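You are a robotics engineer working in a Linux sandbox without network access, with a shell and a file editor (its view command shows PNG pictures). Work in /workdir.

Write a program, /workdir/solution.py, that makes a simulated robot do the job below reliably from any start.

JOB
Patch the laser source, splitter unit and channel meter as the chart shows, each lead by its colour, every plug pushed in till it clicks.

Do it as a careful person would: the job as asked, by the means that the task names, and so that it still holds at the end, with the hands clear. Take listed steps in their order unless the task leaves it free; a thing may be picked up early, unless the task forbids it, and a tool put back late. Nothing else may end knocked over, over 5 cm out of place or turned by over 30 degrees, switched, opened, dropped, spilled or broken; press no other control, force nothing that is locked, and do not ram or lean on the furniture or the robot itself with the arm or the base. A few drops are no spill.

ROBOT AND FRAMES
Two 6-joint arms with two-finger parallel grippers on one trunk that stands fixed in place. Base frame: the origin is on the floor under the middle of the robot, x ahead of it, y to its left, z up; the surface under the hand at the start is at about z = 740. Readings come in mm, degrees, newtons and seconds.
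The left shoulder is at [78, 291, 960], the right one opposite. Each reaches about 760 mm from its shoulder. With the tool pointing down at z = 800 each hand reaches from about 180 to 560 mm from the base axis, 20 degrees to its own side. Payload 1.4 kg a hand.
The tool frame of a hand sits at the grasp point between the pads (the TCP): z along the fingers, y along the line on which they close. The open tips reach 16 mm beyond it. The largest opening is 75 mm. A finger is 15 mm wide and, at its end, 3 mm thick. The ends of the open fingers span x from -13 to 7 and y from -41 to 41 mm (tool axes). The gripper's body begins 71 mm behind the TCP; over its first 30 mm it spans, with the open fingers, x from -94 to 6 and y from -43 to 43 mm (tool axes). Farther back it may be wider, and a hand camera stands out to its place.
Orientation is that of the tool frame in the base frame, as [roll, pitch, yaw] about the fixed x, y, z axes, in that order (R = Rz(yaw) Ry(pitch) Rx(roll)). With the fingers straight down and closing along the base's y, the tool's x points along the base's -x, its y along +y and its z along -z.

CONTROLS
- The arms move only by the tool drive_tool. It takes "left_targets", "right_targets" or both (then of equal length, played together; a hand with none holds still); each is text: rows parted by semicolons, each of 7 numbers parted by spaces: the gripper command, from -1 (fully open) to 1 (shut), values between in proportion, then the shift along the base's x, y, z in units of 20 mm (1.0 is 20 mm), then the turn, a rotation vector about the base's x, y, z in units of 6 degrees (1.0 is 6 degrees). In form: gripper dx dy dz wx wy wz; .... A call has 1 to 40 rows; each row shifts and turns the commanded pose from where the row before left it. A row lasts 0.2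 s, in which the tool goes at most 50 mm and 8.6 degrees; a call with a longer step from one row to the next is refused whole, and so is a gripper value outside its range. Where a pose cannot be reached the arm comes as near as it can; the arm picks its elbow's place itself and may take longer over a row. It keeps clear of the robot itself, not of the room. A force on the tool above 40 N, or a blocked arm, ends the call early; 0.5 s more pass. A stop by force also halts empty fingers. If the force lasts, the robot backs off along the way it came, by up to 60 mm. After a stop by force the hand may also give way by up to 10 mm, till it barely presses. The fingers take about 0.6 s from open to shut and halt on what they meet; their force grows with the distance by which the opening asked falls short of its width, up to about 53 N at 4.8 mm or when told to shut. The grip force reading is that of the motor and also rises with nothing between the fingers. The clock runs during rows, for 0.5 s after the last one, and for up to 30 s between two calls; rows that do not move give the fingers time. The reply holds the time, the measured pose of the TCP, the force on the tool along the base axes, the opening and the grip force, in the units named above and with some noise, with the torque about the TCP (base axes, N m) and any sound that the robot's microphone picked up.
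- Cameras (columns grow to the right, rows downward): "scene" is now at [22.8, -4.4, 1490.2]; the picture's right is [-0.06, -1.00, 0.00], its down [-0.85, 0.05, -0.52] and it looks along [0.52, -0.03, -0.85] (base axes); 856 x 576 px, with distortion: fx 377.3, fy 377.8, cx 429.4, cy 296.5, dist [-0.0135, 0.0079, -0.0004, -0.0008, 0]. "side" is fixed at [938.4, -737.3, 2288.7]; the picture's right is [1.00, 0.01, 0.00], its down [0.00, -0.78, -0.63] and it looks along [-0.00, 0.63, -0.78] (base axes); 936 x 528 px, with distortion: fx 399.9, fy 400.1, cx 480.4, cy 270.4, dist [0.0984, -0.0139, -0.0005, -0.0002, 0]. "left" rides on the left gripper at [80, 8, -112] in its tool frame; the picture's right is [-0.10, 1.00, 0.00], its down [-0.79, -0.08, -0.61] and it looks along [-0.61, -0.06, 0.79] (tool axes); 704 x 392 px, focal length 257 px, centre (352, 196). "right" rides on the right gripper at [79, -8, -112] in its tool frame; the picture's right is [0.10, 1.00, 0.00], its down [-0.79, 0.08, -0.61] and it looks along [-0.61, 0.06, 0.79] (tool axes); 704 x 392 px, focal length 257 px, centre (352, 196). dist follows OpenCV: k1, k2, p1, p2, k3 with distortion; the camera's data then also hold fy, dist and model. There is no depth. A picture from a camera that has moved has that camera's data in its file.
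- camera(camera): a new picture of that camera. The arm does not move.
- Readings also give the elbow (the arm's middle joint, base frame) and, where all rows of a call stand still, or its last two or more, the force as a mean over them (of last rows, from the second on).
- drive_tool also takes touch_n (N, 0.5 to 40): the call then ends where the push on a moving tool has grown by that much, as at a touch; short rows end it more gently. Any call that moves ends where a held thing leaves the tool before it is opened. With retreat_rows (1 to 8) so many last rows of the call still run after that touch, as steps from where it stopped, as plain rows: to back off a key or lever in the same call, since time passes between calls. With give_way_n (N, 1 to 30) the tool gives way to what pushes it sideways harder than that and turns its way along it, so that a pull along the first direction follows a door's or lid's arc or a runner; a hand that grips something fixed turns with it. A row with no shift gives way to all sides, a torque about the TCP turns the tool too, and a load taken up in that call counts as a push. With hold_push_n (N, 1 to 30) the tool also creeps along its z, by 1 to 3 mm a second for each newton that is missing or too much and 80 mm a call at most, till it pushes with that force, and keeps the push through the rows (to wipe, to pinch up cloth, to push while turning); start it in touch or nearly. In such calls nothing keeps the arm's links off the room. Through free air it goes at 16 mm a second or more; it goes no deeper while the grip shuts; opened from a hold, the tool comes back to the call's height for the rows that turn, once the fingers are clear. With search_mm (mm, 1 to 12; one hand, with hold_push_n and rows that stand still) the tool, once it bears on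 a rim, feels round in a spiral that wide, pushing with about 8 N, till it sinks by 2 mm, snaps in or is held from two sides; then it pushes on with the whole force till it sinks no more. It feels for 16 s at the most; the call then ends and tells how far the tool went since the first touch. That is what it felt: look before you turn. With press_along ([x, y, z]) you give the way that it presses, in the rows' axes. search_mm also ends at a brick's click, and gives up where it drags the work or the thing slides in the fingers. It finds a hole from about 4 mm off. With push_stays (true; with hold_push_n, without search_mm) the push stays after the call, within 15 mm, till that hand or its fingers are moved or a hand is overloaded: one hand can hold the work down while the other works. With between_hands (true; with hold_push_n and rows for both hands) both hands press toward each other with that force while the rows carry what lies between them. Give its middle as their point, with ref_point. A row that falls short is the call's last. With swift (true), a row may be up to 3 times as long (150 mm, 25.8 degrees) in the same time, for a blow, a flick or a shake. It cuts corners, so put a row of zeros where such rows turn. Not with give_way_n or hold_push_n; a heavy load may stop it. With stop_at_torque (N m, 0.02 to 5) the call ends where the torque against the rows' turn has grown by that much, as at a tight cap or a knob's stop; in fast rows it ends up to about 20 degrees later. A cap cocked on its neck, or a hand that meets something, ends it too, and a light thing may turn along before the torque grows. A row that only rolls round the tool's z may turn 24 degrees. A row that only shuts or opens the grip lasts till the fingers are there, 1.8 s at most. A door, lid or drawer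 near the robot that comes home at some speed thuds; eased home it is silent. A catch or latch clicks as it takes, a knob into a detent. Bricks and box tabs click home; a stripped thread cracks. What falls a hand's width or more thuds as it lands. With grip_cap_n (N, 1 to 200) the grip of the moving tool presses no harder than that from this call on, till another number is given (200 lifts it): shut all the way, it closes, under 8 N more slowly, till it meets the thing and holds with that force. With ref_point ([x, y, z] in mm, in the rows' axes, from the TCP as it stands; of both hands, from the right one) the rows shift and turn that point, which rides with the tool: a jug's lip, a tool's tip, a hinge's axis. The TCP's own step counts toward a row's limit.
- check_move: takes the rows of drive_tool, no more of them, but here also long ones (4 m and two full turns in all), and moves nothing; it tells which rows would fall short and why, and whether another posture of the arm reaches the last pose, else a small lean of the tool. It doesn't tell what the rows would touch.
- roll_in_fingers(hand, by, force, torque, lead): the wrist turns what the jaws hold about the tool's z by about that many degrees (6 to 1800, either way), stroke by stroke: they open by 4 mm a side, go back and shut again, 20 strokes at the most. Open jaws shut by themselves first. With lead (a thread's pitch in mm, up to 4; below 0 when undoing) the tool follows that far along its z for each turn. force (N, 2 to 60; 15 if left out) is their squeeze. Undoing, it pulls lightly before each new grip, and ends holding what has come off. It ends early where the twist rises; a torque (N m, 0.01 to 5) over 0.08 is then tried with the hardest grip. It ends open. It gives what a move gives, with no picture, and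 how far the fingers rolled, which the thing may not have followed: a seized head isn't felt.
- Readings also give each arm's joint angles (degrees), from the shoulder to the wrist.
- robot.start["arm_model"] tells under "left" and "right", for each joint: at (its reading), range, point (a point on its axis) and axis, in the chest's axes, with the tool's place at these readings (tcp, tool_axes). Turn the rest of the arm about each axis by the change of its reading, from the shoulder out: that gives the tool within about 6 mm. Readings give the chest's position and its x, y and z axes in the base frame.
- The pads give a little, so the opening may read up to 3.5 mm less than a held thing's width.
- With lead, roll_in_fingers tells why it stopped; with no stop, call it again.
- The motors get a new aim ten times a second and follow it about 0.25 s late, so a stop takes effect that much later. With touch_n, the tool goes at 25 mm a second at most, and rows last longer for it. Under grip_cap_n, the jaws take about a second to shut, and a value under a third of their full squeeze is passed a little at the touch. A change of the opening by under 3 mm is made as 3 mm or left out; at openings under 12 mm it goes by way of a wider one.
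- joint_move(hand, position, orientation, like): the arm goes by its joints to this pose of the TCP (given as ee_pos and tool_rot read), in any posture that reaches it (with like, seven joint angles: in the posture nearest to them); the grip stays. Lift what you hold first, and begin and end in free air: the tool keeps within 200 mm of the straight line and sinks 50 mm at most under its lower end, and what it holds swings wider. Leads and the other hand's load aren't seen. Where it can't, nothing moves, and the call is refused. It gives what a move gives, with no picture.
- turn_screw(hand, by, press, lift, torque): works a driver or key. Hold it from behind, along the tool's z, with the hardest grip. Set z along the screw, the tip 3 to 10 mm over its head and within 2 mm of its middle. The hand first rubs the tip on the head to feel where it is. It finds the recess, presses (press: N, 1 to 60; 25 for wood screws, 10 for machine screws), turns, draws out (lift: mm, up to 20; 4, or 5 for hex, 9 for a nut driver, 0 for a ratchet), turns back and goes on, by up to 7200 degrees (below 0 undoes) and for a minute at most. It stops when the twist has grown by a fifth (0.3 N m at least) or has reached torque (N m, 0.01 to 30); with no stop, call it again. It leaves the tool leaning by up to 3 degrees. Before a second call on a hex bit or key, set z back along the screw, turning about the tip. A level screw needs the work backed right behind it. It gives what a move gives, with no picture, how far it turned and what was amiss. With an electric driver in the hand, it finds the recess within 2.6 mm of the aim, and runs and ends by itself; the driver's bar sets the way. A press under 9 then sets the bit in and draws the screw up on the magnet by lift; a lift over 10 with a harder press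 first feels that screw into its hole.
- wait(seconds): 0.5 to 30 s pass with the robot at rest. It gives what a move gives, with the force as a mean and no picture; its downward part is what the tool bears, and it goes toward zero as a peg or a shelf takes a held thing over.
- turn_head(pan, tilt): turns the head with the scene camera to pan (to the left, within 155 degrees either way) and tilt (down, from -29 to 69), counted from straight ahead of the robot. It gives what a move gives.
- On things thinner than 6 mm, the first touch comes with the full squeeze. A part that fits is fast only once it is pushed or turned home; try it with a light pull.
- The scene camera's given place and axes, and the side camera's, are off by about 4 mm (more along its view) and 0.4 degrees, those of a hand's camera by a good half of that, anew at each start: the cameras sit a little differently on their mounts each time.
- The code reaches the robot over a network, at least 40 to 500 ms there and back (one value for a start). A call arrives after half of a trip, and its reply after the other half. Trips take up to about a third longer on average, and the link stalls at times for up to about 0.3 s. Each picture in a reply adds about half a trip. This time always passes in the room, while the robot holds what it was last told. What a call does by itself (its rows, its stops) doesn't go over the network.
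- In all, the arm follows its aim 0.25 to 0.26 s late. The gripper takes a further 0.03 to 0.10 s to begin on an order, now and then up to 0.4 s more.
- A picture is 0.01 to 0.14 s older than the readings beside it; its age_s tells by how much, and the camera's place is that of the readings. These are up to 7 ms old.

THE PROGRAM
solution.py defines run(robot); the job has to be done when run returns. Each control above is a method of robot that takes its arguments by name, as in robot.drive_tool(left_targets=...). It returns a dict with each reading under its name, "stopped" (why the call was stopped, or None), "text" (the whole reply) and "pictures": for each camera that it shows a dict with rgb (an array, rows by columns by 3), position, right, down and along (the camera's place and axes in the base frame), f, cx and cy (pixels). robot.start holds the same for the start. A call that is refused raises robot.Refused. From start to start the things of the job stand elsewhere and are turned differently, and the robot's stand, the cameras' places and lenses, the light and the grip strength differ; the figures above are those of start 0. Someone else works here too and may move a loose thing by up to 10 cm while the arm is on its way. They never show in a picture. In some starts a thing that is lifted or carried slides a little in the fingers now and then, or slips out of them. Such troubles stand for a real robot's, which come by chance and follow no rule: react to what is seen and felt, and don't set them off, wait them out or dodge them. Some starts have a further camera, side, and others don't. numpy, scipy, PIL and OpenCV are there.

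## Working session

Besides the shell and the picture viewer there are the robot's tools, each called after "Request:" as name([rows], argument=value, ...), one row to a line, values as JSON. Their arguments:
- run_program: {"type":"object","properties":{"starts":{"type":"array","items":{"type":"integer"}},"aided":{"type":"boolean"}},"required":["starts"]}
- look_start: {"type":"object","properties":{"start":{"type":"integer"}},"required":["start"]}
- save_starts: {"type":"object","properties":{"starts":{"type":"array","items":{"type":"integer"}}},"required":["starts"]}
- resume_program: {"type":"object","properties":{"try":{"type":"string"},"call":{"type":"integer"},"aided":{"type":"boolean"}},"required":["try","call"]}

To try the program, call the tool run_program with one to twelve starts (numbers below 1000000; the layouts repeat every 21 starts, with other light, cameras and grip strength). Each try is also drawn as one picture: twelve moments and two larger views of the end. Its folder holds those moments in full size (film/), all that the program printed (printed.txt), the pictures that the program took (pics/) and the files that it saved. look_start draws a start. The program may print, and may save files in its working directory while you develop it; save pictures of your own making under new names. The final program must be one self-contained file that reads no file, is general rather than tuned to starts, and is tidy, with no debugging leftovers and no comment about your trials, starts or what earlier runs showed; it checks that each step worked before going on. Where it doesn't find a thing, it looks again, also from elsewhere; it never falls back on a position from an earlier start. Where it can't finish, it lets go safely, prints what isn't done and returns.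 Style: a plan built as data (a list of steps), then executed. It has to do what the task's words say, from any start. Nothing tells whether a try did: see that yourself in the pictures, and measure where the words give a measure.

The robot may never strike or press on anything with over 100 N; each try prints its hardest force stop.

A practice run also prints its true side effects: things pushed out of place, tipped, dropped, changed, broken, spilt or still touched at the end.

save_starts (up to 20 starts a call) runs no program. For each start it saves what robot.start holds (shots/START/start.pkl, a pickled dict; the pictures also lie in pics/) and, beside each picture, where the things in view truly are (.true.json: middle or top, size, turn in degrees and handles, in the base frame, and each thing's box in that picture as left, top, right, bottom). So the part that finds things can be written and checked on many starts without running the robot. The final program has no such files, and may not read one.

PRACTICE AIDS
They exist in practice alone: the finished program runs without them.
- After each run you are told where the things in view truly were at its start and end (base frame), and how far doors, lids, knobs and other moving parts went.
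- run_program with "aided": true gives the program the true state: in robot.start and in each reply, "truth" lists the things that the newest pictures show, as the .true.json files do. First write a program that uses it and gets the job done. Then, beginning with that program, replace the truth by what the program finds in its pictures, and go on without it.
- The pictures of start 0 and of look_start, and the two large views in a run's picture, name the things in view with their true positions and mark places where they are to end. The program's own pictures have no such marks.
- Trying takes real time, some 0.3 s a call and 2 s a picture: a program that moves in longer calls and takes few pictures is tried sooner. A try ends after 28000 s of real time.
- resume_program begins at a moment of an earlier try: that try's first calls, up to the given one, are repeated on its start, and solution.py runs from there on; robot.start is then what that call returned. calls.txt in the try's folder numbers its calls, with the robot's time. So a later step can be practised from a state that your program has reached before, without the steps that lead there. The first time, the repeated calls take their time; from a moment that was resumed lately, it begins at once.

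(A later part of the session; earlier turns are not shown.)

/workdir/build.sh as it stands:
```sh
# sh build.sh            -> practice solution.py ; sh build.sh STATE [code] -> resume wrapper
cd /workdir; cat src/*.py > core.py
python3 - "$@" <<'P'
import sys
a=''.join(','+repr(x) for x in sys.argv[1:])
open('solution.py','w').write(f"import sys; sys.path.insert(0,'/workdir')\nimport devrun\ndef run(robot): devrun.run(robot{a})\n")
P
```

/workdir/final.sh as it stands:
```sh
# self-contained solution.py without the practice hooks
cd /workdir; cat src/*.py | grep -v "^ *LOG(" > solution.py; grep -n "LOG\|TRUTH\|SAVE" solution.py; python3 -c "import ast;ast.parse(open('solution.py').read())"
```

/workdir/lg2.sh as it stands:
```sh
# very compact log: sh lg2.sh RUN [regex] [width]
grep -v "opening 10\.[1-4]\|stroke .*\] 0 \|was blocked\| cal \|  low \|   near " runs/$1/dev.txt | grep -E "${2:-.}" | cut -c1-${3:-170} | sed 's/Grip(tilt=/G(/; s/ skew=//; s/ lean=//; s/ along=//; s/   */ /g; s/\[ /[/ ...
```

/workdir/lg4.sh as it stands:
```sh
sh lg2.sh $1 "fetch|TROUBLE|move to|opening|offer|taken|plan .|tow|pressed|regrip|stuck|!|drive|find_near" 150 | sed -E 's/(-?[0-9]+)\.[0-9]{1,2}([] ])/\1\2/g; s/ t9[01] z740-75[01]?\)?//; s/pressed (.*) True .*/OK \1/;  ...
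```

Request:
run_program(starts=[210,211,212,213,214,215,216,217,218,219,220,221])

```text
start 210: the program ran to its end; ended at 741 s after 572 calls; force stops 0; side effects: none; picture: runs/058_start210/film.png
truly, at the start (base frame, mm): red test lead middle [316.0, -101.0, 742.0]; red test plug middle [286.0, 126.0, 745.0], turned 7.0 degrees; red test plug middle [345.0, -327.0, 745.0], turned -173.0 degrees; yellow test lead middle [359.0, 3.0, 742.0]; yellow test plug middle [360.0, 231.0, 745.0], turned -1.0 degrees; yellow test plug middle [350.0, -225.0, 745.0], turned 179.0 degrees; blue test lead middle [351.0, 94.0, 743.0]; blue test plug middle [324.0, 320.0, 745.0], turned 7.0 degrees; blue test plug middle [381.0, -130.0, 745.0], turned -180.0 degrees; green test lead middle [462.0, 110.0, 742.0]; green test plug middle [499.0, 335.0, 745.0], turned -9.0 degrees; green test plug middle [425.0, -115.0, 745.0], turned 176.0 degrees; orange test lead middle [435.0, 103.0, 743.0]; orange test plug middle [386.0, 327.0, 745.0], turned 12.0 degrees; orange test plug middle [482.0, -121.0, 745.0], turned -170.0 degrees; splice deck middle [360.0, -690.0, 746.0], turned -93.0 degrees
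truly, at the end (base frame, mm): red test lead middle [377.0, -88.0, 759.0]; red test plug middle [488.0, -1.0, 782.0], turned -90.0 degrees; red test plug middle [488.0, -109.0, 782.0], turned -90.0 degrees; yellow test lead middle [399.0, 134.0, 761.0]; yellow test plug middle [488.0, 235.0, 782.0], turned -90.0 degrees; yellow test plug middle [488.0, 151.0, 782.0], turned -90.0 degrees; blue test lead middle [395.0, 3.0, 755.0]; blue test plug middle [488.0, 113.0, 782.0], turned -90.0 degrees; blue test plug middle [488.0, -147.0, 782.0], turned -90.0 degrees; green test lead middle [403.0, -39.0, 760.0]; green test plug middle [488.0, 37.0, 782.0], turned -90.0 degrees; green test plug middle [488.0, -185.0, 782.0], turned -90.0 degrees; orange test lead middle [379.0, 35.0, 758.0]; orange test plug middle [488.0, 75.0, 782.0], turned -90.0 degrees; orange test plug middle [488.0, -71.0, 782.0], turned -90.0 degrees; splice deck middle [360.0, -690.0, 746.0], turned -93.0 degrees
All ten plugs are home.

start 211: the program ran to its end; ended at 1063 s after 785 calls; force stops 0; side effects: none; picture: runs/058_start211/film.png
truly, at the start (base frame, mm): red test lead middle [318.0, -38.0, 742.0]; red test plug middle [313.0, 190.0, 745.0], turned 1.0 degrees; red test plug middle [324.0, -267.0, 745.0], turned -179.0 degrees; yellow test lead middle [362.0, 82.0, 743.0]; yellow test plug middle [356.0, 309.0, 745.0], turned 0.0 degrees; yellow test plug middle [359.0, -146.0, 745.0], turned 180.0 degrees; blue test lead middle [350.0, 101.0, 742.0]; blue test plug middle [321.0, 328.0, 745.0], turned 9.0 degrees; blue test plug middle [392.0, -123.0, 745.0], turned -171.0 degrees; green test lead middle [462.0, -28.0, 742.0]; green test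 plug middle [494.0, 192.0, 745.0], turned -1.0 degrees; green test plug middle [426.0, -249.0, 745.0], turned 174.0 degrees; orange test lead middle [461.0, 85.0, 743.0]; orange test plug middle [431.0, 311.0, 745.0], turned 7.0 degrees; orange test plug middle [491.0, -141.0, 745.0], turned -176.0 degrees
truly, at the end (base frame, mm): red test lead middle [373.0, -44.0, 760.0]; red test plug middle [488.0, -1.0, 782.0], turned -90.0 degrees; red test plug middle [488.0, -109.0, 782.0], turned -90.0 degrees; yellow test lead middle [401.0, 135.0, 758.0]; yellow test plug middle [488.0, 235.0, 782.0], turned -90.0 degrees; yellow test plug middle [488.0, 151.0, 782.0], turned -90.0 degrees; blue test lead middle [399.0, -9.0, 758.0]; blue test plug middle [488.0, 113.0, 782.0], turned -90.0 degrees; blue test plug middle [488.0, -147.0, 782.0], turned 90.0 degrees; green test lead middle [414.0, -35.0, 757.0]; green test plug middle [488.0, 37.0, 782.0], turned -90.0 degrees; green test plug middle [488.0, -185.0, 782.0], turned -90.0 degrees; orange test lead middle [420.0, 53.0, 760.0]; orange test plug middle [488.0, 75.0, 782.0], turned -90.0 degrees; orange test plug middle [488.0, -71.0, 782.0], turned -90.0 degrees; splice deck middle [360.0, -690.0, 746.0], turned -93.0 degrees
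port C: the blue plug lies on its narrow side
port B: the red plug lies on its narrow side
port B: the red plug lies on its broad side
All ten plugs are home.

start 212: the program ran to its end; ended at 936 s after 818 calls; force stops 0; side effects: none; picture: runs/058_start212/film.png
truly, at the start (base frame, mm): red test lead middle [323.0, -50.0, 742.0]; red test plug middle [320.0, 179.0, 745.0], turned 1.0 degrees; red test plug middle [327.0, -278.0, 745.0], turned -179.0 degrees; yellow test lead middle [392.0, 135.0, 742.0]; yellow test plug middle [383.0, 363.0, 745.0], turned 2.0 degrees; yellow test plug middle [400.0, -93.0, 745.0], turned -178.0 degrees; blue test lead middle [361.0, 40.0, 742.0]; blue test plug middle [362.0, 269.0, 745.0], turned 0.0 degrees; blue test plug middle [360.0, -189.0, 745.0], turned 180.0 degrees; green test lead middle [471.0, -63.0, 742.0]; green test plug middle [482.0, 165.0, 745.0], turned -3.0 degrees; green test plug middle [461.0, -291.0, 745.0], turned 177.0 degrees; orange test lead middle [457.0, 107.0, 742.0]; orange test plug middle [458.0, 335.0, 745.0], turned 0.0 degrees; orange test plug middle [453.0, -121.0, 747.0], turned 177.0 degrees; splice deck middle [360.0, -690.0, 746.0], turned -93.0 degrees
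truly, at the end (base frame, mm): red test lead middle [370.0, -56.0, 760.0]; red test plug middle [488.0, -1.0, 782.0], turned -90.0 degrees; red test plug middle [488.0, -109.0, 782.0], turned -90.0 degrees; yellow test lead middle [385.0, 166.0, 761.0]; yellow test plug middle [488.0, 235.0, 782.0], turned -90.0 degrees; yellow test plug middle [487.0, 151.0, 782.0], turned -90.0 degrees; blue test lead middle [386.0, -6.0, 758.0]; blue test plug middle [488.0, 113.0, 782.0], turned -90.0 degrees; blue test plug middle [488.0, -147.0, 782.0], turned -90.0 degrees; green test lead middle [393.0, -80.0, 757.0]; green test plug middle [488.0, 37.0, 782.0], turned -90.0 degrees; green test plug middle [488.0, -185.0, 782.0], turned -90.0 degrees; orange test lead middle [391.0, 45.0, 759.0]; orange test plug middle [488.0, 75.0, 782.0], turned -90.0 degrees; orange test plug middle [488.0, -71.0, 782.0], turned -90.0 degrees; splice deck middle [360.0, -690.0, 746.0], turned -93.0 degrees
All ten plugs are home.

start 213: the program ran to its end; ended at 1268 s after 810 calls; force stops 0; side effects: none; picture: runs/058_start213/film.png
truly, at the start (base frame, mm): red test lead middle [298.0, -13.0, 742.0]; red test plug middle [284.0, 216.0, 745.0], turned 3.0 degrees; red test plug middle [311.0, -241.0, 745.0], turned -177.0 degrees; yellow test lead middle [353.0, 8.0, 742.0]; yellow test plug middle [360.0, 237.0, 745.0], turned -2.0 degrees; yellow test plug middle [346.0, -220.0, 745.0], turned 178.0 degrees; blue test lead middle [439.0, -109.0, 742.0]; blue test plug middle [409.0, 117.0, 748.0], turned 6.0 degrees; blue test plug middle [472.0, -335.0, 745.0], turned -171.0 degrees; green test lead middle [395.0, -19.0, 742.0]; green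 test plug middle [406.0, 208.0, 745.0], turned -2.0 degrees; green test plug middle [388.0, -246.0, 745.0], turned 178.0 degrees; orange test lead middle [402.0, 62.0, 744.0]; orange test plug middle [416.0, 287.0, 745.0], turned -2.0 degrees; orange test plug middle [401.0, -162.0, 745.0], turned 180.0 degrees
truly, at the end (base frame, mm): red test lead middle [374.0, -52.0, 759.0]; red test plug middle [488.0, -1.0, 782.0], turned -90.0 degrees; red test plug middle [488.0, -109.0, 782.0], turned -90.0 degrees; yellow test lead middle [378.0, 158.0, 765.0]; yellow test plug middle [488.0, 235.0, 782.0], turned -90.0 degrees; yellow test plug middle [488.0, 151.0, 782.0], turned -90.0 degrees; blue test lead middle [418.0, -48.0, 757.0]; blue test plug middle [488.0, 113.0, 782.0], turned -90.0 degrees; blue test plug middle [488.0, -147.0, 782.0], turned -90.0 degrees; green test lead middle [391.0, -50.0, 757.0]; green test plug middle [488.0, 37.0, 782.0], turned -90.0 degrees; green test plug middle [488.0, -185.0, 782.0], turned -90.0 degrees; orange test lead middle [408.0, 36.0, 757.0]; orange test plug middle [488.0, 75.0, 782.0], turned -90.0 degrees; orange test plug middle [488.0, -71.0, 782.0], turned -90.0 degrees; splice deck middle [360.0, -690.0, 746.0], turned -93.0 degrees
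port OUT: the yellow plug lies on its narrow side
port B: the red plug lies on its narrow side
port B: the red plug lies on its broad side
All ten plugs are home.

start 214: the program ran to its end; ended at 1190 s after 704 calls; force stops 0; side effects: none; picture: runs/058_start214/film.png
truly, at the start (base frame, mm): red test lead middle [327.0, 4.0, 742.0]; red test plug middle [271.0, 225.0, 745.0], turned 14.0 degrees; red test plug middle [383.0, -218.0, 745.0], turned -166.0 degrees; yellow test lead middle [270.0, 170.0, 742.0]; yellow test plug middle [294.0, 397.0, 745.0], turned -6.0 degrees; yellow test plug middle [245.0, -58.0, 745.0], turned 174.0 degrees; blue test lead middle [438.0, 34.0, 743.0]; blue test plug middle [423.0, 261.0, 745.0], turned 1.0 degrees; blue test plug middle [449.0, -193.0, 745.0], turned -177.0 degrees; green test lead middle [444.0, 249.0, 742.0]; green test plug middle [463.0, 476.0, 745.0], turned -4.0 degrees; green test plug middle [427.0, 22.0, 745.0], turned 178.0 degrees; orange test lead middle [389.0, 166.0, 742.0]; orange test plug middle [368.0, 393.0, 745.0], turned 5.0 degrees; orange test plug middle [410.0, -62.0, 745.0], turned -175.0 degrees
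truly, at the end (base frame, mm): red test lead middle [332.0, 9.0, 759.0]; red test plug middle [438.0, 99.0, 782.0], turned -90.0 degrees; red test plug middle [438.0, -9.0, 782.0], turned -90.0 degrees; yellow test lead middle [341.0, 241.0, 760.0]; yellow test plug middle [438.0, 335.0, 782.0], turned -90.0 degrees; yellow test plug middle [438.0, 251.0, 782.0], turned -90.0 degrees; blue test lead middle [373.0, 54.0, 756.0]; blue test plug middle [438.0, 213.0, 782.0], turned -90.0 degrees; blue test plug middle [438.0, -47.0, 782.0], turned -90.0 degrees; green test lead middle [385.0, 57.0, 761.0]; green test plug middle [438.0, 137.0, 782.0], turned -90.0 degrees; green test plug middle [438.0, -85.0, 782.0], turned 90.0 degrees; orange test lead middle [372.0, 139.0, 754.0]; orange test plug middle [438.0, 175.0, 782.0], turned -90.0 degrees; orange test plug middle [438.0, 29.0, 782.0], turned -90.0 degrees; splice deck middle [310.0, -590.0, 746.0], turned -93.0 degrees
port D: the green plug lies on its narrow side
All ten plugs are home.

start 215: the program ran to its end; ended at 959 s after 718 calls; force stops 0; side effects: none; picture: runs/058_start215/film.png
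truly, at the start (base frame, mm): red test lead middle [294.0, -61.0, 742.0]; red test plug middle [289.0, 167.0, 745.0], turned 1.0 degrees; red test plug middle [300.0, -290.0, 745.0], turned -179.0 degrees; yellow test lead middle [361.0, 111.0, 742.0]; yellow test plug middle [384.0, 338.0, 745.0], turned -6.0 degrees; yellow test plug middle [339.0, -117.0, 745.0], turned 174.0 degrees; blue test lead middle [396.0, -64.0, 742.0]; blue test plug middle [413.0, 160.0, 745.0], turned -23.0 degrees; blue test plug middle [416.0, -291.0, 745.0], turned -175.0 degrees; green test lead middle [507.0, 126.0, 742.0]; green test plug middle [523.0, 354.0, 745.0], turned -4.0 degrees; green test plug middle [489.0, -101.0, 745.0], turned 175.0 degrees; orange test lead middle [504.0, -46.0, 742.0]; orange test plug middle [499.0, 182.0, 745.0], turned 5.0 degrees; orange test plug middle [497.0, -275.0, 745.0], turned 178.0 degrees
truly, at the end (base frame, mm): red test lead middle [368.0, -51.0, 759.0]; red test plug middle [488.0, -1.0, 782.0], turned -90.0 degrees; red test plug middle [488.0, -109.0, 782.0], turned -90.0 degrees; yellow test lead middle [390.0, 147.0, 758.0]; yellow test plug middle [488.0, 235.0, 782.0], turned -90.0 degrees; yellow test plug middle [488.0, 151.0, 782.0], turned -90.0 degrees; blue test lead middle [413.0, -46.0, 756.0]; blue test plug middle [488.0, 113.0, 782.0], turned -90.0 degrees; blue test plug middle [488.0, -147.0, 782.0], turned -90.0 degrees; green test lead middle [388.0, -60.0, 758.0]; green test plug middle [488.0, 37.0, 782.0], turned -90.0 degrees; green test plug middle [488.0, -185.0, 782.0], turned -90.0 degrees; orange test lead middle [404.0, -50.0, 758.0]; orange test plug middle [488.0, 75.0, 782.0], turned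 -90.0 degrees; orange test plug middle [488.0, -71.0, 782.0], turned -90.0 degrees; splice deck middle [360.0, -690.0, 746.0], turned -93.0 degrees
port D: the green plug lies on its narrow side
All ten plugs are home.

start 216: the program ran to its end; ended at 979 s after 647 calls; force stops 0; side effects: none; picture: runs/058_start216/film.png
truly, at the start (base frame, mm): red test lead middle [241.0, -12.0, 742.0]; red test plug middle [247.0, 217.0, 745.0], turned -2.0 degrees; red test plug middle [234.0, -240.0, 745.0], turned 178.0 degrees; yellow test lead middle [286.0, -64.0, 743.0]; yellow test plug middle [297.0, 162.0, 745.0], turned -5.0 degrees; yellow test plug middle [266.0, -290.0, 745.0], turned 176.0 degrees; blue test lead middle [288.0, 28.0, 743.0]; blue test plug middle [287.0, 254.0, 745.0], turned 1.0 degrees; blue test plug middle [295.0, -196.0, 745.0], turned 177.0 degrees; green test lead middle [429.0, -69.0, 742.0]; green test plug middle [443.0, 159.0, 745.0], turned -4.0 degrees; green test plug middle [414.0, -297.0, 745.0], turned 176.0 degrees; orange test lead middle [393.0, 100.0, 742.0]; orange test plug middle [353.0, 326.0, 745.0], turned 10.0 degrees; orange test plug middle [432.0, -125.0, 745.0], turned -170.0 degrees
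truly, at the end (base frame, mm): red test lead middle [331.0, -25.0, 758.0]; red test plug middle [438.0, -1.0, 782.0], turned -90.0 degrees; red test plug middle [438.0, -109.0, 782.0], turned -90.0 degrees; yellow test lead middle [353.0, 128.0, 763.0]; yellow test plug middle [438.0, 235.0, 782.0], turned -90.0 degrees; yellow test plug middle [438.0, 151.0, 782.0], turned -90.0 degrees; blue test lead middle [339.0, 3.0, 761.0]; blue test plug middle [438.0, 113.0, 782.0], turned -90.0 degrees; blue test plug middle [438.0, -147.0, 782.0], turned -90.0 degrees; green test lead middle [346.0, -75.0, 756.0]; green test plug middle [438.0, 37.0, 782.0], turned -90.0 degrees; green test plug middle [438.0, -185.0, 782.0], turned -90.0 degrees; orange test lead middle [368.0, 44.0, 755.0]; orange test plug middle [438.0, 75.0, 782.0], turned -90.0 degrees; orange test plug middle [438.0, -71.0, 782.0], turned -90.0 degrees; splice deck middle [310.0, -690.0, 746.0], turned -93.0 degrees
port B: the red plug lies on its narrow side
All ten plugs are home.

start 217: the program ran to its end; ended at 1341 s after 959 calls; force stops 0; side effects: none; picture: runs/058_start217/film.png
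truly, at the start (base frame, mm): red test lead middle [283.0, 41.0, 742.0]; red test plug middle [286.0, 269.0, 745.0], turned -1.0 degrees; red test plug middle [280.0, -188.0, 745.0], turned 179.0 degrees; yellow test lead middle [404.0, 95.0, 743.0]; yellow test plug middle [456.0, 316.0, 745.0], turned -11.0 degrees; yellow test plug middle [348.0, -126.0, 745.0], turned 169.0 degrees; blue test lead middle [352.0, 144.0, 743.0]; blue test plug middle [311.0, 368.0, 745.0], turned 11.0 degrees; blue test plug middle [395.0, -79.0, 745.0], turned -172.0 degrees; green test lead middle [434.0, 133.0, 742.0]; green test plug middle [389.0, 357.0, 745.0], turned 11.0 degrees; green test plug middle [476.0, -91.0, 745.0], turned -171.0 degrees; orange test lead middle [496.0, -67.0, 742.0]; orange test plug middle [511.0, 161.0, 745.0], turned -4.0 degrees; orange test plug middle [481.0, -295.0, 745.0], turned 176.0 degrees; splice deck middle [360.0, -690.0, 746.0], turned -93.0 degrees
truly, at the end (base frame, mm): red test lead middle [367.0, -58.0, 759.0]; red test plug middle [488.0, -1.0, 782.0], turned -90.0 degrees; red test plug middle [488.0, -109.0, 782.0], turned -90.0 degrees; yellow test lead middle [444.0, 165.0, 756.0]; yellow test plug middle [488.0, 235.0, 782.0], turned -90.0 degrees; yellow test plug middle [488.0, 151.0, 782.0], turned -90.0 degrees; blue test lead middle [395.0, -23.0, 754.0]; blue test plug middle [488.0, 113.0, 782.0], turned -90.0 degrees; blue test plug middle [488.0, -147.0, 782.0], turned -90.0 degrees; green test lead middle [427.0, -23.0, 762.0]; green test plug middle [488.0, 37.0, 782.0], turned -91.0 degrees; green test plug middle [488.0, -185.0, 782.0], turned -91.0 degrees; orange test lead middle [404.0, -45.0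, 758.0]; orange test plug middle [488.0, 75.0, 782.0], turned -90.0 degrees; orange test plug middle [488.0, -71.0, 782.0], turned -90.0 degrees; splice deck middle [360.0, -690.0, 746.0], turned -93.0 degrees
port OUT: the yellow plug lies on its narrow side
port OUT: the fingers do not come down beside the yellow plug
All ten plugs are home.

start 218: the program ran to its end; ended at 935 s after 726 calls; force stops 0; side effects: none; picture: runs/058_start218/film.png
truly, at the start (base frame, mm): red test lead middle [314.0, -98.0, 742.0]; red test plug middle [334.0, 130.0, 745.0], turned -5.0 degrees; red test plug middle [294.0, -325.0, 745.0], turned 175.0 degrees; yellow test lead middle [353.0, 82.0, 742.0]; yellow test plug middle [362.0, 311.0, 745.0], turned -2.0 degrees; yellow test plug middle [345.0, -146.0, 745.0], turned 178.0 degrees; blue test lead middle [461.0, -45.0, 742.0]; blue test plug middle [500.0, 181.0, 745.0], turned -10.0 degrees; blue test plug middle [421.0, -270.0, 745.0], turned 170.0 degrees; green test lead middle [415.0, 155.0, 742.0]; green test plug middle [414.0, 384.0, 745.0], turned 0.0 degrees; green test plug middle [417.0, -73.0, 745.0], turned -180.0 degrees; orange test lead middle [449.0, 69.0, 743.0]; orange test plug middle [445.0, 298.0, 745.0], turned 1.0 degrees; orange test plug middle [453.0, -159.0, 745.0], turned -180.0 degrees
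truly, at the end (base frame, mm): red test lead middle [375.0, -83.0, 759.0]; red test plug middle [488.0, -1.0, 782.0], turned -90.0 degrees; red test plug middle [488.0, -109.0, 782.0], turned -90.0 degrees; yellow test lead middle [400.0, 136.0, 757.0]; yellow test plug middle [488.0, 235.0, 782.0], turned -90.0 degrees; yellow test plug middle [488.0, 151.0, 782.0], turned -90.0 degrees; blue test lead middle [402.0, -29.0, 755.0]; blue test plug middle [488.0, 113.0, 782.0], turned -90.0 degrees; blue test plug middle [488.0, -147.0, 782.0], turned -90.0 degrees; green test lead middle [412.0, -35.0, 755.0]; green test plug middle [488.0, 37.0, 782.0], turned -90.0 degrees; green test plug middle [488.0, -185.0, 782.0], turned -90.0 degrees; orange test lead middle [423.0, 49.0, 757.0]; orange test plug middle [488.0, 75.0, 782.0], turned -90.0 degrees; orange test plug middle [488.0, -71.0, 782.0], turned -90.0 degrees; splice deck middle [360.0, -690.0, 746.0], turned -93.0 degrees
port 1: the left arm stopped: stopped in row 5 (left hand): the held thing left the tool; the commanded pose is now the measured one
port A: the grip on the orange plug is 0.0 mm wide
All ten plugs are home.

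start 219: the program ran to its end; ended at 1404 s after 946 calls; force stops 0; side effects: none; picture: runs/058_start219/film.png
truly, at the start (base frame, mm): red test lead middle [313.0, -97.0, 742.0]; red test plug middle [287.0, 130.0, 745.0], turned 7.0 degrees; red test plug middle [340.0, -324.0, 745.0], turned -173.0 degrees; yellow test lead middle [262.0, 99.0, 742.0]; yellow test plug middle [286.0, 326.0, 745.0], turned -6.0 degrees; yellow test plug middle [238.0, -128.0, 745.0], turned 174.0 degrees; blue test lead middle [332.0, 41.0, 742.0]; blue test plug middle [341.0, 269.0, 745.0], turned -3.0 degrees; blue test plug middle [326.0, -188.0, 746.0], turned 178.0 degrees; green test lead middle [360.0, 133.0, 742.0]; green test plug middle [363.0, 361.0, 745.0], turned -1.0 degrees; green test plug middle [358.0, -96.0, 745.0], turned 179.0 degrees; orange test lead middle [390.0, -34.0, 742.0]; orange test plug middle [408.0, 194.0, 745.0], turned -5.0 degrees; orange test plug middle [372.0, -262.0, 745.0], turned 175.0 degrees
truly, at the end (base frame, mm): red test lead middle [331.0, -90.0, 760.0]; red test plug middle [438.0, -1.0, 782.0], turned -90.0 degrees; red test plug middle [438.0, -109.0, 782.0], turned -90.0 degrees; yellow test lead middle [328.0, 158.0, 759.0]; yellow test plug middle [438.0, 235.0, 782.0], turned -90.0 degrees; yellow test plug middle [438.0, 151.0, 782.0], turned -90.0 degrees; blue test lead middle [335.0, -17.0, 759.0]; blue test plug middle [438.0, 113.0, 782.0], turned -90.0 degrees; blue test plug middle [438.0, -147.0, 782.0], turned -90.0 degrees; green test lead middle [341.0, -104.0, 757.0]; green test plug middle [438.0, 37.0, 782.0], turned -90.0 degrees; green test plug middle [438.0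, -185.0, 781.0], turned -90.0 degrees; orange test lead middle [345.0, -31.0, 763.0]; orange test plug middle [438.0, 75.0, 782.0], turned 90.0 degrees; orange test plug middle [438.0, -71.0, 782.0], turned -90.0 degrees; splice deck middle [310.0, -690.0, 746.0], turned -93.0 degrees
port C: a taut lead holds the blue plug back
port C: the right arm stopped: right hand out of reach, approached as far as the arm can
port C: the right arm stopped: right hand out of reach, approached as far as the arm can
port C: the right arm stopped: right hand out of reach, approached as far as the arm can
port C: the right arm stopped: right hand out of reach, approached as far as the arm can
port C: a taut lead holds the blue plug back
port 2: the orange plug lies on its narrow side
All ten plugs are home.

start 220: the program ran to its end; ended at 1246 s after 733 calls; force stops 0; side effects: none; picture: runs/058_start220/film.png
truly, at the start (base frame, mm): red test lead middle [279.0, -78.0, 742.0]; red test plug middle [244.0, 148.0, 745.0], turned 9.0 degrees; red test plug middle [314.0, -303.0, 745.0], turned -171.0 degrees; yellow test lead middle [275.0, -49.0, 742.0]; yellow test plug middle [305.0, 178.0, 745.0], turned -8.0 degrees; yellow test plug middle [245.0, -275.0, 745.0], turned 172.0 degrees; blue test lead middle [463.0, -112.0, 742.0]; blue test plug middle [440.0, 115.0, 745.0], turned 3.0 degrees; blue test plug middle [487.0, -339.0, 745.0], turned -174.0 degrees; green test lead middle [428.0, 149.0, 743.0]; green test plug middle [394.0, 370.0, 745.0], turned 22.0 degrees; green test plug middle [432.0, -78.0, 745.0], turned -176.0 degrees; orange test lead middle [422.0, 53.0, 742.0]; orange test plug middle [454.0, 275.0, 745.0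], turned -9.0 degrees; orange test plug middle [386.0, -167.0, 745.0], turned 174.0 degrees; splice deck middle [310.0, -690.0, 746.0], turned -93.0 degrees
truly, at the end (base frame, mm): red test lead middle [324.0, -72.0, 759.0]; red test plug middle [438.0, -1.0, 782.0], turned -90.0 degrees; red test plug middle [438.0, -109.0, 782.0], turned -90.0 degrees; yellow test lead middle [325.0, 165.0, 759.0]; yellow test plug middle [438.0, 235.0, 782.0], turned -90.0 degrees; yellow test plug middle [438.0, 151.0, 782.0], turned -90.0 degrees; blue test lead middle [365.0, -48.0, 757.0]; blue test plug middle [438.0, 113.0, 782.0], turned -90.0 degrees; blue test plug middle [438.0, -147.0, 782.0], turned -90.0 degrees; green test lead middle [336.0, -53.0, 758.0]; green test plug middle [438.0, 37.0, 782.0], turned -90.0 degrees; green test plug middle [438.0, -185.0, 782.0], turned -90.0 degrees; orange test lead middle [357.0, 28.0, 759.0]; orange test plug middle [438.0, 75.0, 782.0], turned -90.0 degrees; orange test plug middle [438.0, -71.0, 782.0], turned -90.0 degrees; splice deck middle [310.0, -690.0, 746.0], turned -93.0 degrees
All ten plugs are home.

start 221: the program ran to its end; ended at 929 s after 650 calls; force stops 0; side effects: none; picture: runs/058_start221/film.png
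truly, at the start (base frame, mm): red test lead middle [337.0, -79.0, 742.0]; red test plug middle [287.0, 144.0, 745.0], turned 12.0 degrees; red test plug middle [387.0, -301.0, 745.0], turned -171.0 degrees; yellow test lead middle [334.0, 121.0, 742.0]; yellow test plug middle [315.0, 349.0, 745.0], turned 5.0 degrees; yellow test plug middle [353.0, -106.0, 745.0], turned -175.0 degrees; blue test lead middle [383.0, -1.0, 742.0]; blue test plug middle [392.0, 227.0, 745.0], turned -3.0 degrees; blue test plug middle [320.0, -207.0, 745.0], turned 131.0 degrees; green test lead middle [462.0, 134.0, 742.0]; green test plug middle [505.0, 359.0, 745.0], turned -11.0 degrees; green test plug middle [419.0, -90.0, 745.0], turned 169.0 degrees; orange test lead middle [516.0, -38.0, 742.0]; orange test plug middle [510.0, 191.0, 745.0], turned 1.0 degrees; orange test plug middle [522.0, -266.0, 745.0], turned -179.0 degrees
truly, at the end (base frame, mm): red test lead middle [374.0, -76.0, 759.0]; red test plug middle [488.0, -1.0, 782.0], turned -90.0 degrees; red test plug middle [488.0, -109.0, 782.0], turned -90.0 degrees; yellow test lead middle [390.0, 146.0, 760.0]; yellow test plug middle [488.0, 235.0, 782.0], turned -90.0 degrees; yellow test plug middle [488.0, 151.0, 782.0], turned -90.0 degrees; blue test lead middle [391.0, -26.0, 756.0]; blue test plug middle [488.0, 113.0, 782.0], turned -90.0 degrees; blue test plug middle [488.0, -147.0, 782.0], turned -90.0 degrees; green test lead middle [429.0, -24.0, 767.0]; green test plug middle [488.0, 37.0, 782.0], turned -90.0 degrees; green test plug middle [488.0, -185.0, 782.0], turned -90.0 degrees; orange test lead middle [405.0, -40.0, 758.0]; orange test plug middle [488.0, 75.0, 782.0], turned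 -90.0 degrees; orange test plug middle [488.0, -71.0, 782.0], turned 90.0 degrees; splice deck middle [360.0, -690.0, 746.0], turned -93.0 degrees
port A: the orange plug lies on its narrow side
All ten plugs are home.
```

```bash
cd /workdir && sh build.sh
```

```text
(no output)
```

Request:
run_program(starts=[212,218,219], aided=true)

```text
start 212: the program ran to its end; ended at 752 s after 608 calls; force stops 0; side effects: none; picture: runs/059_start212/film.png
truly, at the start (base frame, mm): red test lead middle [323.0, -50.0, 742.0]; red test plug middle [320.0, 179.0, 745.0], turned 1.0 degrees; red test plug middle [327.0, -278.0, 745.0], turned -179.0 degrees; yellow test lead middle [392.0, 135.0, 742.0]; yellow test plug middle [383.0, 363.0, 745.0], turned 2.0 degrees; yellow test plug middle [400.0, -93.0, 745.0], turned -178.0 degrees; blue test lead middle [361.0, 40.0, 742.0]; blue test plug middle [362.0, 269.0, 745.0], turned 0.0 degrees; blue test plug middle [360.0, -189.0, 745.0], turned 180.0 degrees; green test lead middle [471.0, -63.0, 742.0]; green test plug middle [482.0, 165.0, 745.0], turned -3.0 degrees; green test plug middle [461.0, -291.0, 745.0], turned 177.0 degrees; orange test lead middle [457.0, 107.0, 742.0]; orange test plug middle [458.0, 335.0, 745.0], turned 0.0 degrees; orange test plug middle [453.0, -121.0, 747.0], turned 177.0 degrees; splice deck middle [360.0, -690.0, 746.0], turned -93.0 degrees
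truly, at the end (base frame, mm): red test lead middle [381.0, -61.0, 761.0]; red test plug middle [488.0, -109.0, 782.0], turned -90.0 degrees; red test plug middle [488.0, -1.0, 782.0], turned -90.0 degrees; yellow test lead middle [376.0, 166.0, 759.0]; yellow test plug middle [488.0, 235.0, 782.0], turned -90.0 degrees; yellow test plug middle [488.0, 151.0, 782.0], turned -90.0 degrees; blue test lead middle [386.0, -8.0, 757.0]; blue test plug middle [488.0, 113.0, 782.0], turned -90.0 degrees; blue test plug middle [488.0, -147.0, 782.0], turned -90.0 degrees; green test lead middle [390.0, -79.0, 757.0]; green test plug middle [488.0, 37.0, 782.0], turned -90.0 degrees; green test plug middle [488.0, -185.0, 782.0], turned -90.0 degrees; orange test lead middle [388.0, 44.0, 758.0]; orange test plug middle [488.0, 75.0, 782.0], turned -90.0 degrees; orange test plug middle [488.0, -71.0, 782.0], turned -90.0 degrees; splice deck middle [360.0, -690.0, 746.0], turned -93.0 degrees
All ten plugs are home.

start 218: the program ran to its end; ended at 904 s after 712 calls; force stops 0; side effects: none; picture: runs/059_start218/film.png
truly, at the start (base frame, mm): red test lead middle [314.0, -98.0, 742.0]; red test plug middle [334.0, 130.0, 745.0], turned -5.0 degrees; red test plug middle [294.0, -325.0, 745.0], turned 175.0 degrees; yellow test lead middle [353.0, 82.0, 742.0]; yellow test plug middle [362.0, 311.0, 745.0], turned -2.0 degrees; yellow test plug middle [345.0, -146.0, 745.0], turned 178.0 degrees; blue test lead middle [461.0, -45.0, 742.0]; blue test plug middle [500.0, 181.0, 745.0], turned -10.0 degrees; blue test plug middle [421.0, -270.0, 745.0], turned 170.0 degrees; green test lead middle [415.0, 155.0, 742.0]; green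 test plug middle [414.0, 384.0, 745.0], turned 0.0 degrees; green test plug middle [417.0, -73.0, 745.0], turned -180.0 degrees; orange test lead middle [449.0, 69.0, 743.0]; orange test plug middle [445.0, 298.0, 745.0], turned 1.0 degrees; orange test plug middle [453.0, -159.0, 745.0], turned -180.0 degrees
truly, at the end (base frame, mm): red test lead middle [376.0, -84.0, 759.0]; red test plug middle [488.0, -1.0, 782.0], turned -90.0 degrees; red test plug middle [488.0, -109.0, 782.0], turned -90.0 degrees; yellow test lead middle [381.0, 152.0, 760.0]; yellow test plug middle [488.0, 235.0, 782.0], turned -90.0 degrees; yellow test plug middle [488.0, 151.0, 782.0], turned -90.0 degrees; blue test lead middle [403.0, -35.0, 757.0]; blue test plug middle [488.0, 113.0, 782.0], turned -90.0 degrees; blue test plug middle [488.0, -147.0, 782.0], turned -90.0 degrees; green test lead middle [389.0, -61.0, 754.0]; green test plug middle [488.0, 37.0, 782.0], turned -90.0 degrees; green test plug middle [488.0, -185.0, 782.0], turned -90.0 degrees; orange test lead middle [416.0, 46.0, 760.0]; orange test plug middle [488.0, 75.0, 782.0], turned -90.0 degrees; orange test plug middle [488.0, -71.0, 782.0], turned -90.0 degrees; splice deck middle [360.0, -690.0, 746.0], turned -93.0 degrees
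All ten plugs are home.

start 219: the program ran to its end; ended at 1206 s after 801 calls; force stops 0; side effects: none; picture: runs/059_start219/film.png
truly, at the start (base frame, mm): red test lead middle [313.0, -97.0, 742.0]; red test plug middle [287.0, 130.0, 745.0], turned 7.0 degrees; red test plug middle [340.0, -324.0, 745.0], turned -173.0 degrees; yellow test lead middle [262.0, 99.0, 742.0]; yellow test plug middle [286.0, 326.0, 745.0], turned -6.0 degrees; yellow test plug middle [238.0, -128.0, 745.0], turned 174.0 degrees; blue test lead middle [332.0, 41.0, 742.0]; blue test plug middle [341.0, 269.0, 745.0], turned -3.0 degrees; blue test plug middle [326.0, -188.0, 746.0], turned 178.0 degrees; green test lead middle [360.0, 133.0, 742.0]; green test plug middle [363.0, 361.0, 745.0], turned -1.0 degrees; green test plug middle [358.0, -96.0, 745.0], turned 179.0 degrees; orange test lead middle [390.0, -34.0, 742.0]; orange test plug middle [408.0, 194.0, 745.0], turned -5.0 degrees; orange test plug middle [372.0, -262.0, 745.0], turned 175.0 degrees
truly, at the end (base frame, mm): red test lead middle [333.0, -86.0, 760.0]; red test plug middle [438.0, -1.0, 782.0], turned -90.0 degrees; red test plug middle [438.0, -109.0, 782.0], turned -90.0 degrees; yellow test lead middle [326.0, 160.0, 760.0]; yellow test plug middle [438.0, 235.0, 782.0], turned -90.0 degrees; yellow test plug middle [438.0, 151.0, 782.0], turned -90.0 degrees; blue test lead middle [337.0, -7.0, 757.0]; blue test plug middle [438.0, 113.0, 782.0], turned -90.0 degrees; blue test plug middle [438.0, -147.0, 782.0], turned -90.0 degrees; green test lead middle [351.0, -111.0, 760.0]; green test plug middle [438.0, 37.0, 782.0], turned -90.0 degrees; green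 test plug middle [438.0, -185.0, 781.0], turned -89.0 degrees; orange test lead middle [360.0, -29.0, 756.0]; orange test plug middle [438.0, 75.0, 782.0], turned 90.0 degrees; orange test plug middle [438.0, -71.0, 782.0], turned -90.0 degrees; splice deck middle [310.0, -690.0, 746.0], turned -93.0 degrees
port 2: the orange plug lies on its narrow side
All ten plugs are home.
```

```bash
cd /workdir && sh final.sh && cmp solution.py sol_058.py && echo "final restored"; ls runs/058_start212; cat runs/058_start212/printed.txt; head -5 runs/058_start212/calls.txt; python3 - <<'E'
import re
L=[l.split() for l in open('/workdir/runs/058_start212/calls.txt')]
t=[float(l[1]) for l in L if l[0].isdigit()]
print(''.join('c' if l[3].startswith('camera') else 'J' if l[3].startswith('joint') else ('S' if i and t[i]-t[i-1]>3 else '.') for i,l in enumerate(l for l in L if l[0].isdigit())))
E
ls runs/058_start212/pics | grep png | sort -n | tail -40 | tr '\n' ' '; cat runs/058_start212/pics/$(ls runs/058_start212/pics | grep json | sort -n | tail -1) | head -c 600
```

```text
final restored
calls.txt
film
film.png
pics
printed.txt
solution.py
All ten plugs are home.
1 1.0 s drive_tool
2 3.3 s drive_tool
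3 3.4 s camera
4 4.9 s drive_tool
5 5.0 s camera
..c.c.c.c.c.cSc.cScSSc.c.c.c.c.cSc.c.c.c..cSc..c.......c...........cSc..c.....c..c.....c..c.c....c.c..SSSS...J.cSc..c....c..c......c..c.c.c.c....c.c.....c..c.c.c.c....c.c...c..c.c.c....c.c....c..c.c.c.c....c.c..S....cSc..c.....c.....c..................c..c.c.c.c....c.c......c..c.c....c.c....c..c.c.c.c....c.c..SSS..c.SJSc..c.....c..c.S.....c..c.c.c.c....c.c......c..c.c.c.c....c.c......c..c.c.c....c.c..SSS....c..Sc..c....c..................c..c.........c................c..c........c......c..................c..c.c....c.c......c..c.c.c.c....c.c..SS....c.SSc..c.....c..c........c..c.c.c.c....c.c..SSS....c.SSc..c.....c......c.......................c..c.c....c.c..SS....c.SSc..c.....c..c.S....c..c.c....c.c.SS....cSc..c....c..c........c..c.c....c.c..S....c.SSc..c.....c..c.S....c..c.c.c.c....c.c.SSSS...J.c.c.c.SJSc..S
704_left.png 706_left.png 711_left.png 713_left.png 723_left.png 727_right.png 730_right.png 736_right.png 739_right.png 746_right.png 749_right.png 751_right.png 757_right.png 759_right.png 767_right.png 769_right.png 772_right.png 777_right.png 780_right.png 790_right.png 793_right.png 795_right.png 800_right.png 802_right.png 810_right.png 814_left.png 817_left.png 824_left.png 827_left.png 834_left.png 837_left.png 839_left.png 841_left.png 843_left.png 848_left.png 850_left.png 862_left.png 864_left.png 866_left.png 871_right.png {"position": [411.7, -133.0, 949.6], "right": [-0.0799, 0.9968, -0.0103], "down": [0.7241, 0.0652, 0.6865], "along": [0.685, 0.0474, -0.727], "f": 257.1, "cx": 352.0, "cy": 196.0, "age_s": 0.043}
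```

```bash
cd /workdir && cat runs/058_start219/printed.txt; grep -n "^J\|joint_move" runs/058_start219/calls.txt | head -20; sh lg4.sh 059_start212 | tail -32 | cut -c1-150
```

```text
port C: a taut lead holds the blue plug back
port C: the right arm stopped: right hand out of reach, approached as far as the arm can
port C: the right arm stopped: right hand out of reach, approached as far as the arm can
port C: the right arm stopped: right hand out of reach, approached as far as the arm can
port C: the right arm stopped: right hand out of reach, approached as far as the arm can
port C: a taut lead holds the blue plug back
port 2: the orange plug lies on its narrow side
All ten plugs are home.
111:111 191.9 s joint_move
185:185 298.6 s joint_move
332:332 504.1 s joint_move
339:339 512.0 s joint_move
406:406 598.4 s joint_move
414:414 607.9 s joint_move
590:590 865.6 s joint_move
822:822 1210.3 s joint_move
866:866 1278.8 s joint_move
43 p20 plan 3(-22,116)
45 p21 fetch green 3 [-21 117 4] 87 left G(3,0,-17,-22.5) 3 T(482 165 745 y87
59 p23 move to [-67 116 4] 67 -17.0
70 p24 fetch green 3 [-69 117 4] 74 left G(35,0,0,-22.5) 0 T(429 167 745 y74
70 p24 plan 3(-69,118) IN(-104,-195) A(-53,-226) C(-146,-290) 1(-144,212) 4(-186,131) 2(-48,287) D(-46,-393) B(-179,-380) OUT(-124,316)
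72 p25 fetch green 3 [-69 117 4] 74 left G(35,0,0,-22.5) 0 T(429 167 745 y74
131 p40 OK 3
138 p42 fetch yellow IN [-107 -198 4] -88 left G(35,0,0,-22.5) 0 T(400 -93 745 y-88
199 p57 OK IN
206 p59 fetch orange A [-57 -225 4] -86 left G(35,0,0,-22.5) 3 T(449 -122 745 y-86
215 p61 opening 9.9
259 p69 OK A
266 p71 fetch blue C [-145 -290 4] -90 right G(30,12,0,-22.5) 1 T(360 -189 745 y-90
276 p73 opening 9.9
303 p79 OK C
314 p81 fetch blue 1 [-142 196 4] 86 left G(35,0,0,-22.5) 3 T(361 244 745 y86
327 p83 opening 9.9
369 p90 OK 1
378 p92 fetch red 4 [-178 -379 4] -89 right G(35,0,0,-22.5) 0 T(327 -278 745 y-89
412 p100 OK 4
421 p102 fetch orange 2 [-41 260 4] 72 left G(35,0,0,-22.5) 0 T(455 311 745 y72
460 p112 OK 2
469 p114 fetch green D [-44 -371 4] -93 right G(35,0,0,-22.5) 0 T(461 -272 745 y-94
506 p124 OK D
513 p126 fetch red B [-188 121 4] 91 right G(35,0,0,-22.5) 0 T(320 167 745 y90
548 p134 OK B
557 p136 fetch yellow OUT [-120 303 4] 85 left G(35,0,0,-22.5) 0 T(382 350 745 y85
592 p144 OK OUT
```

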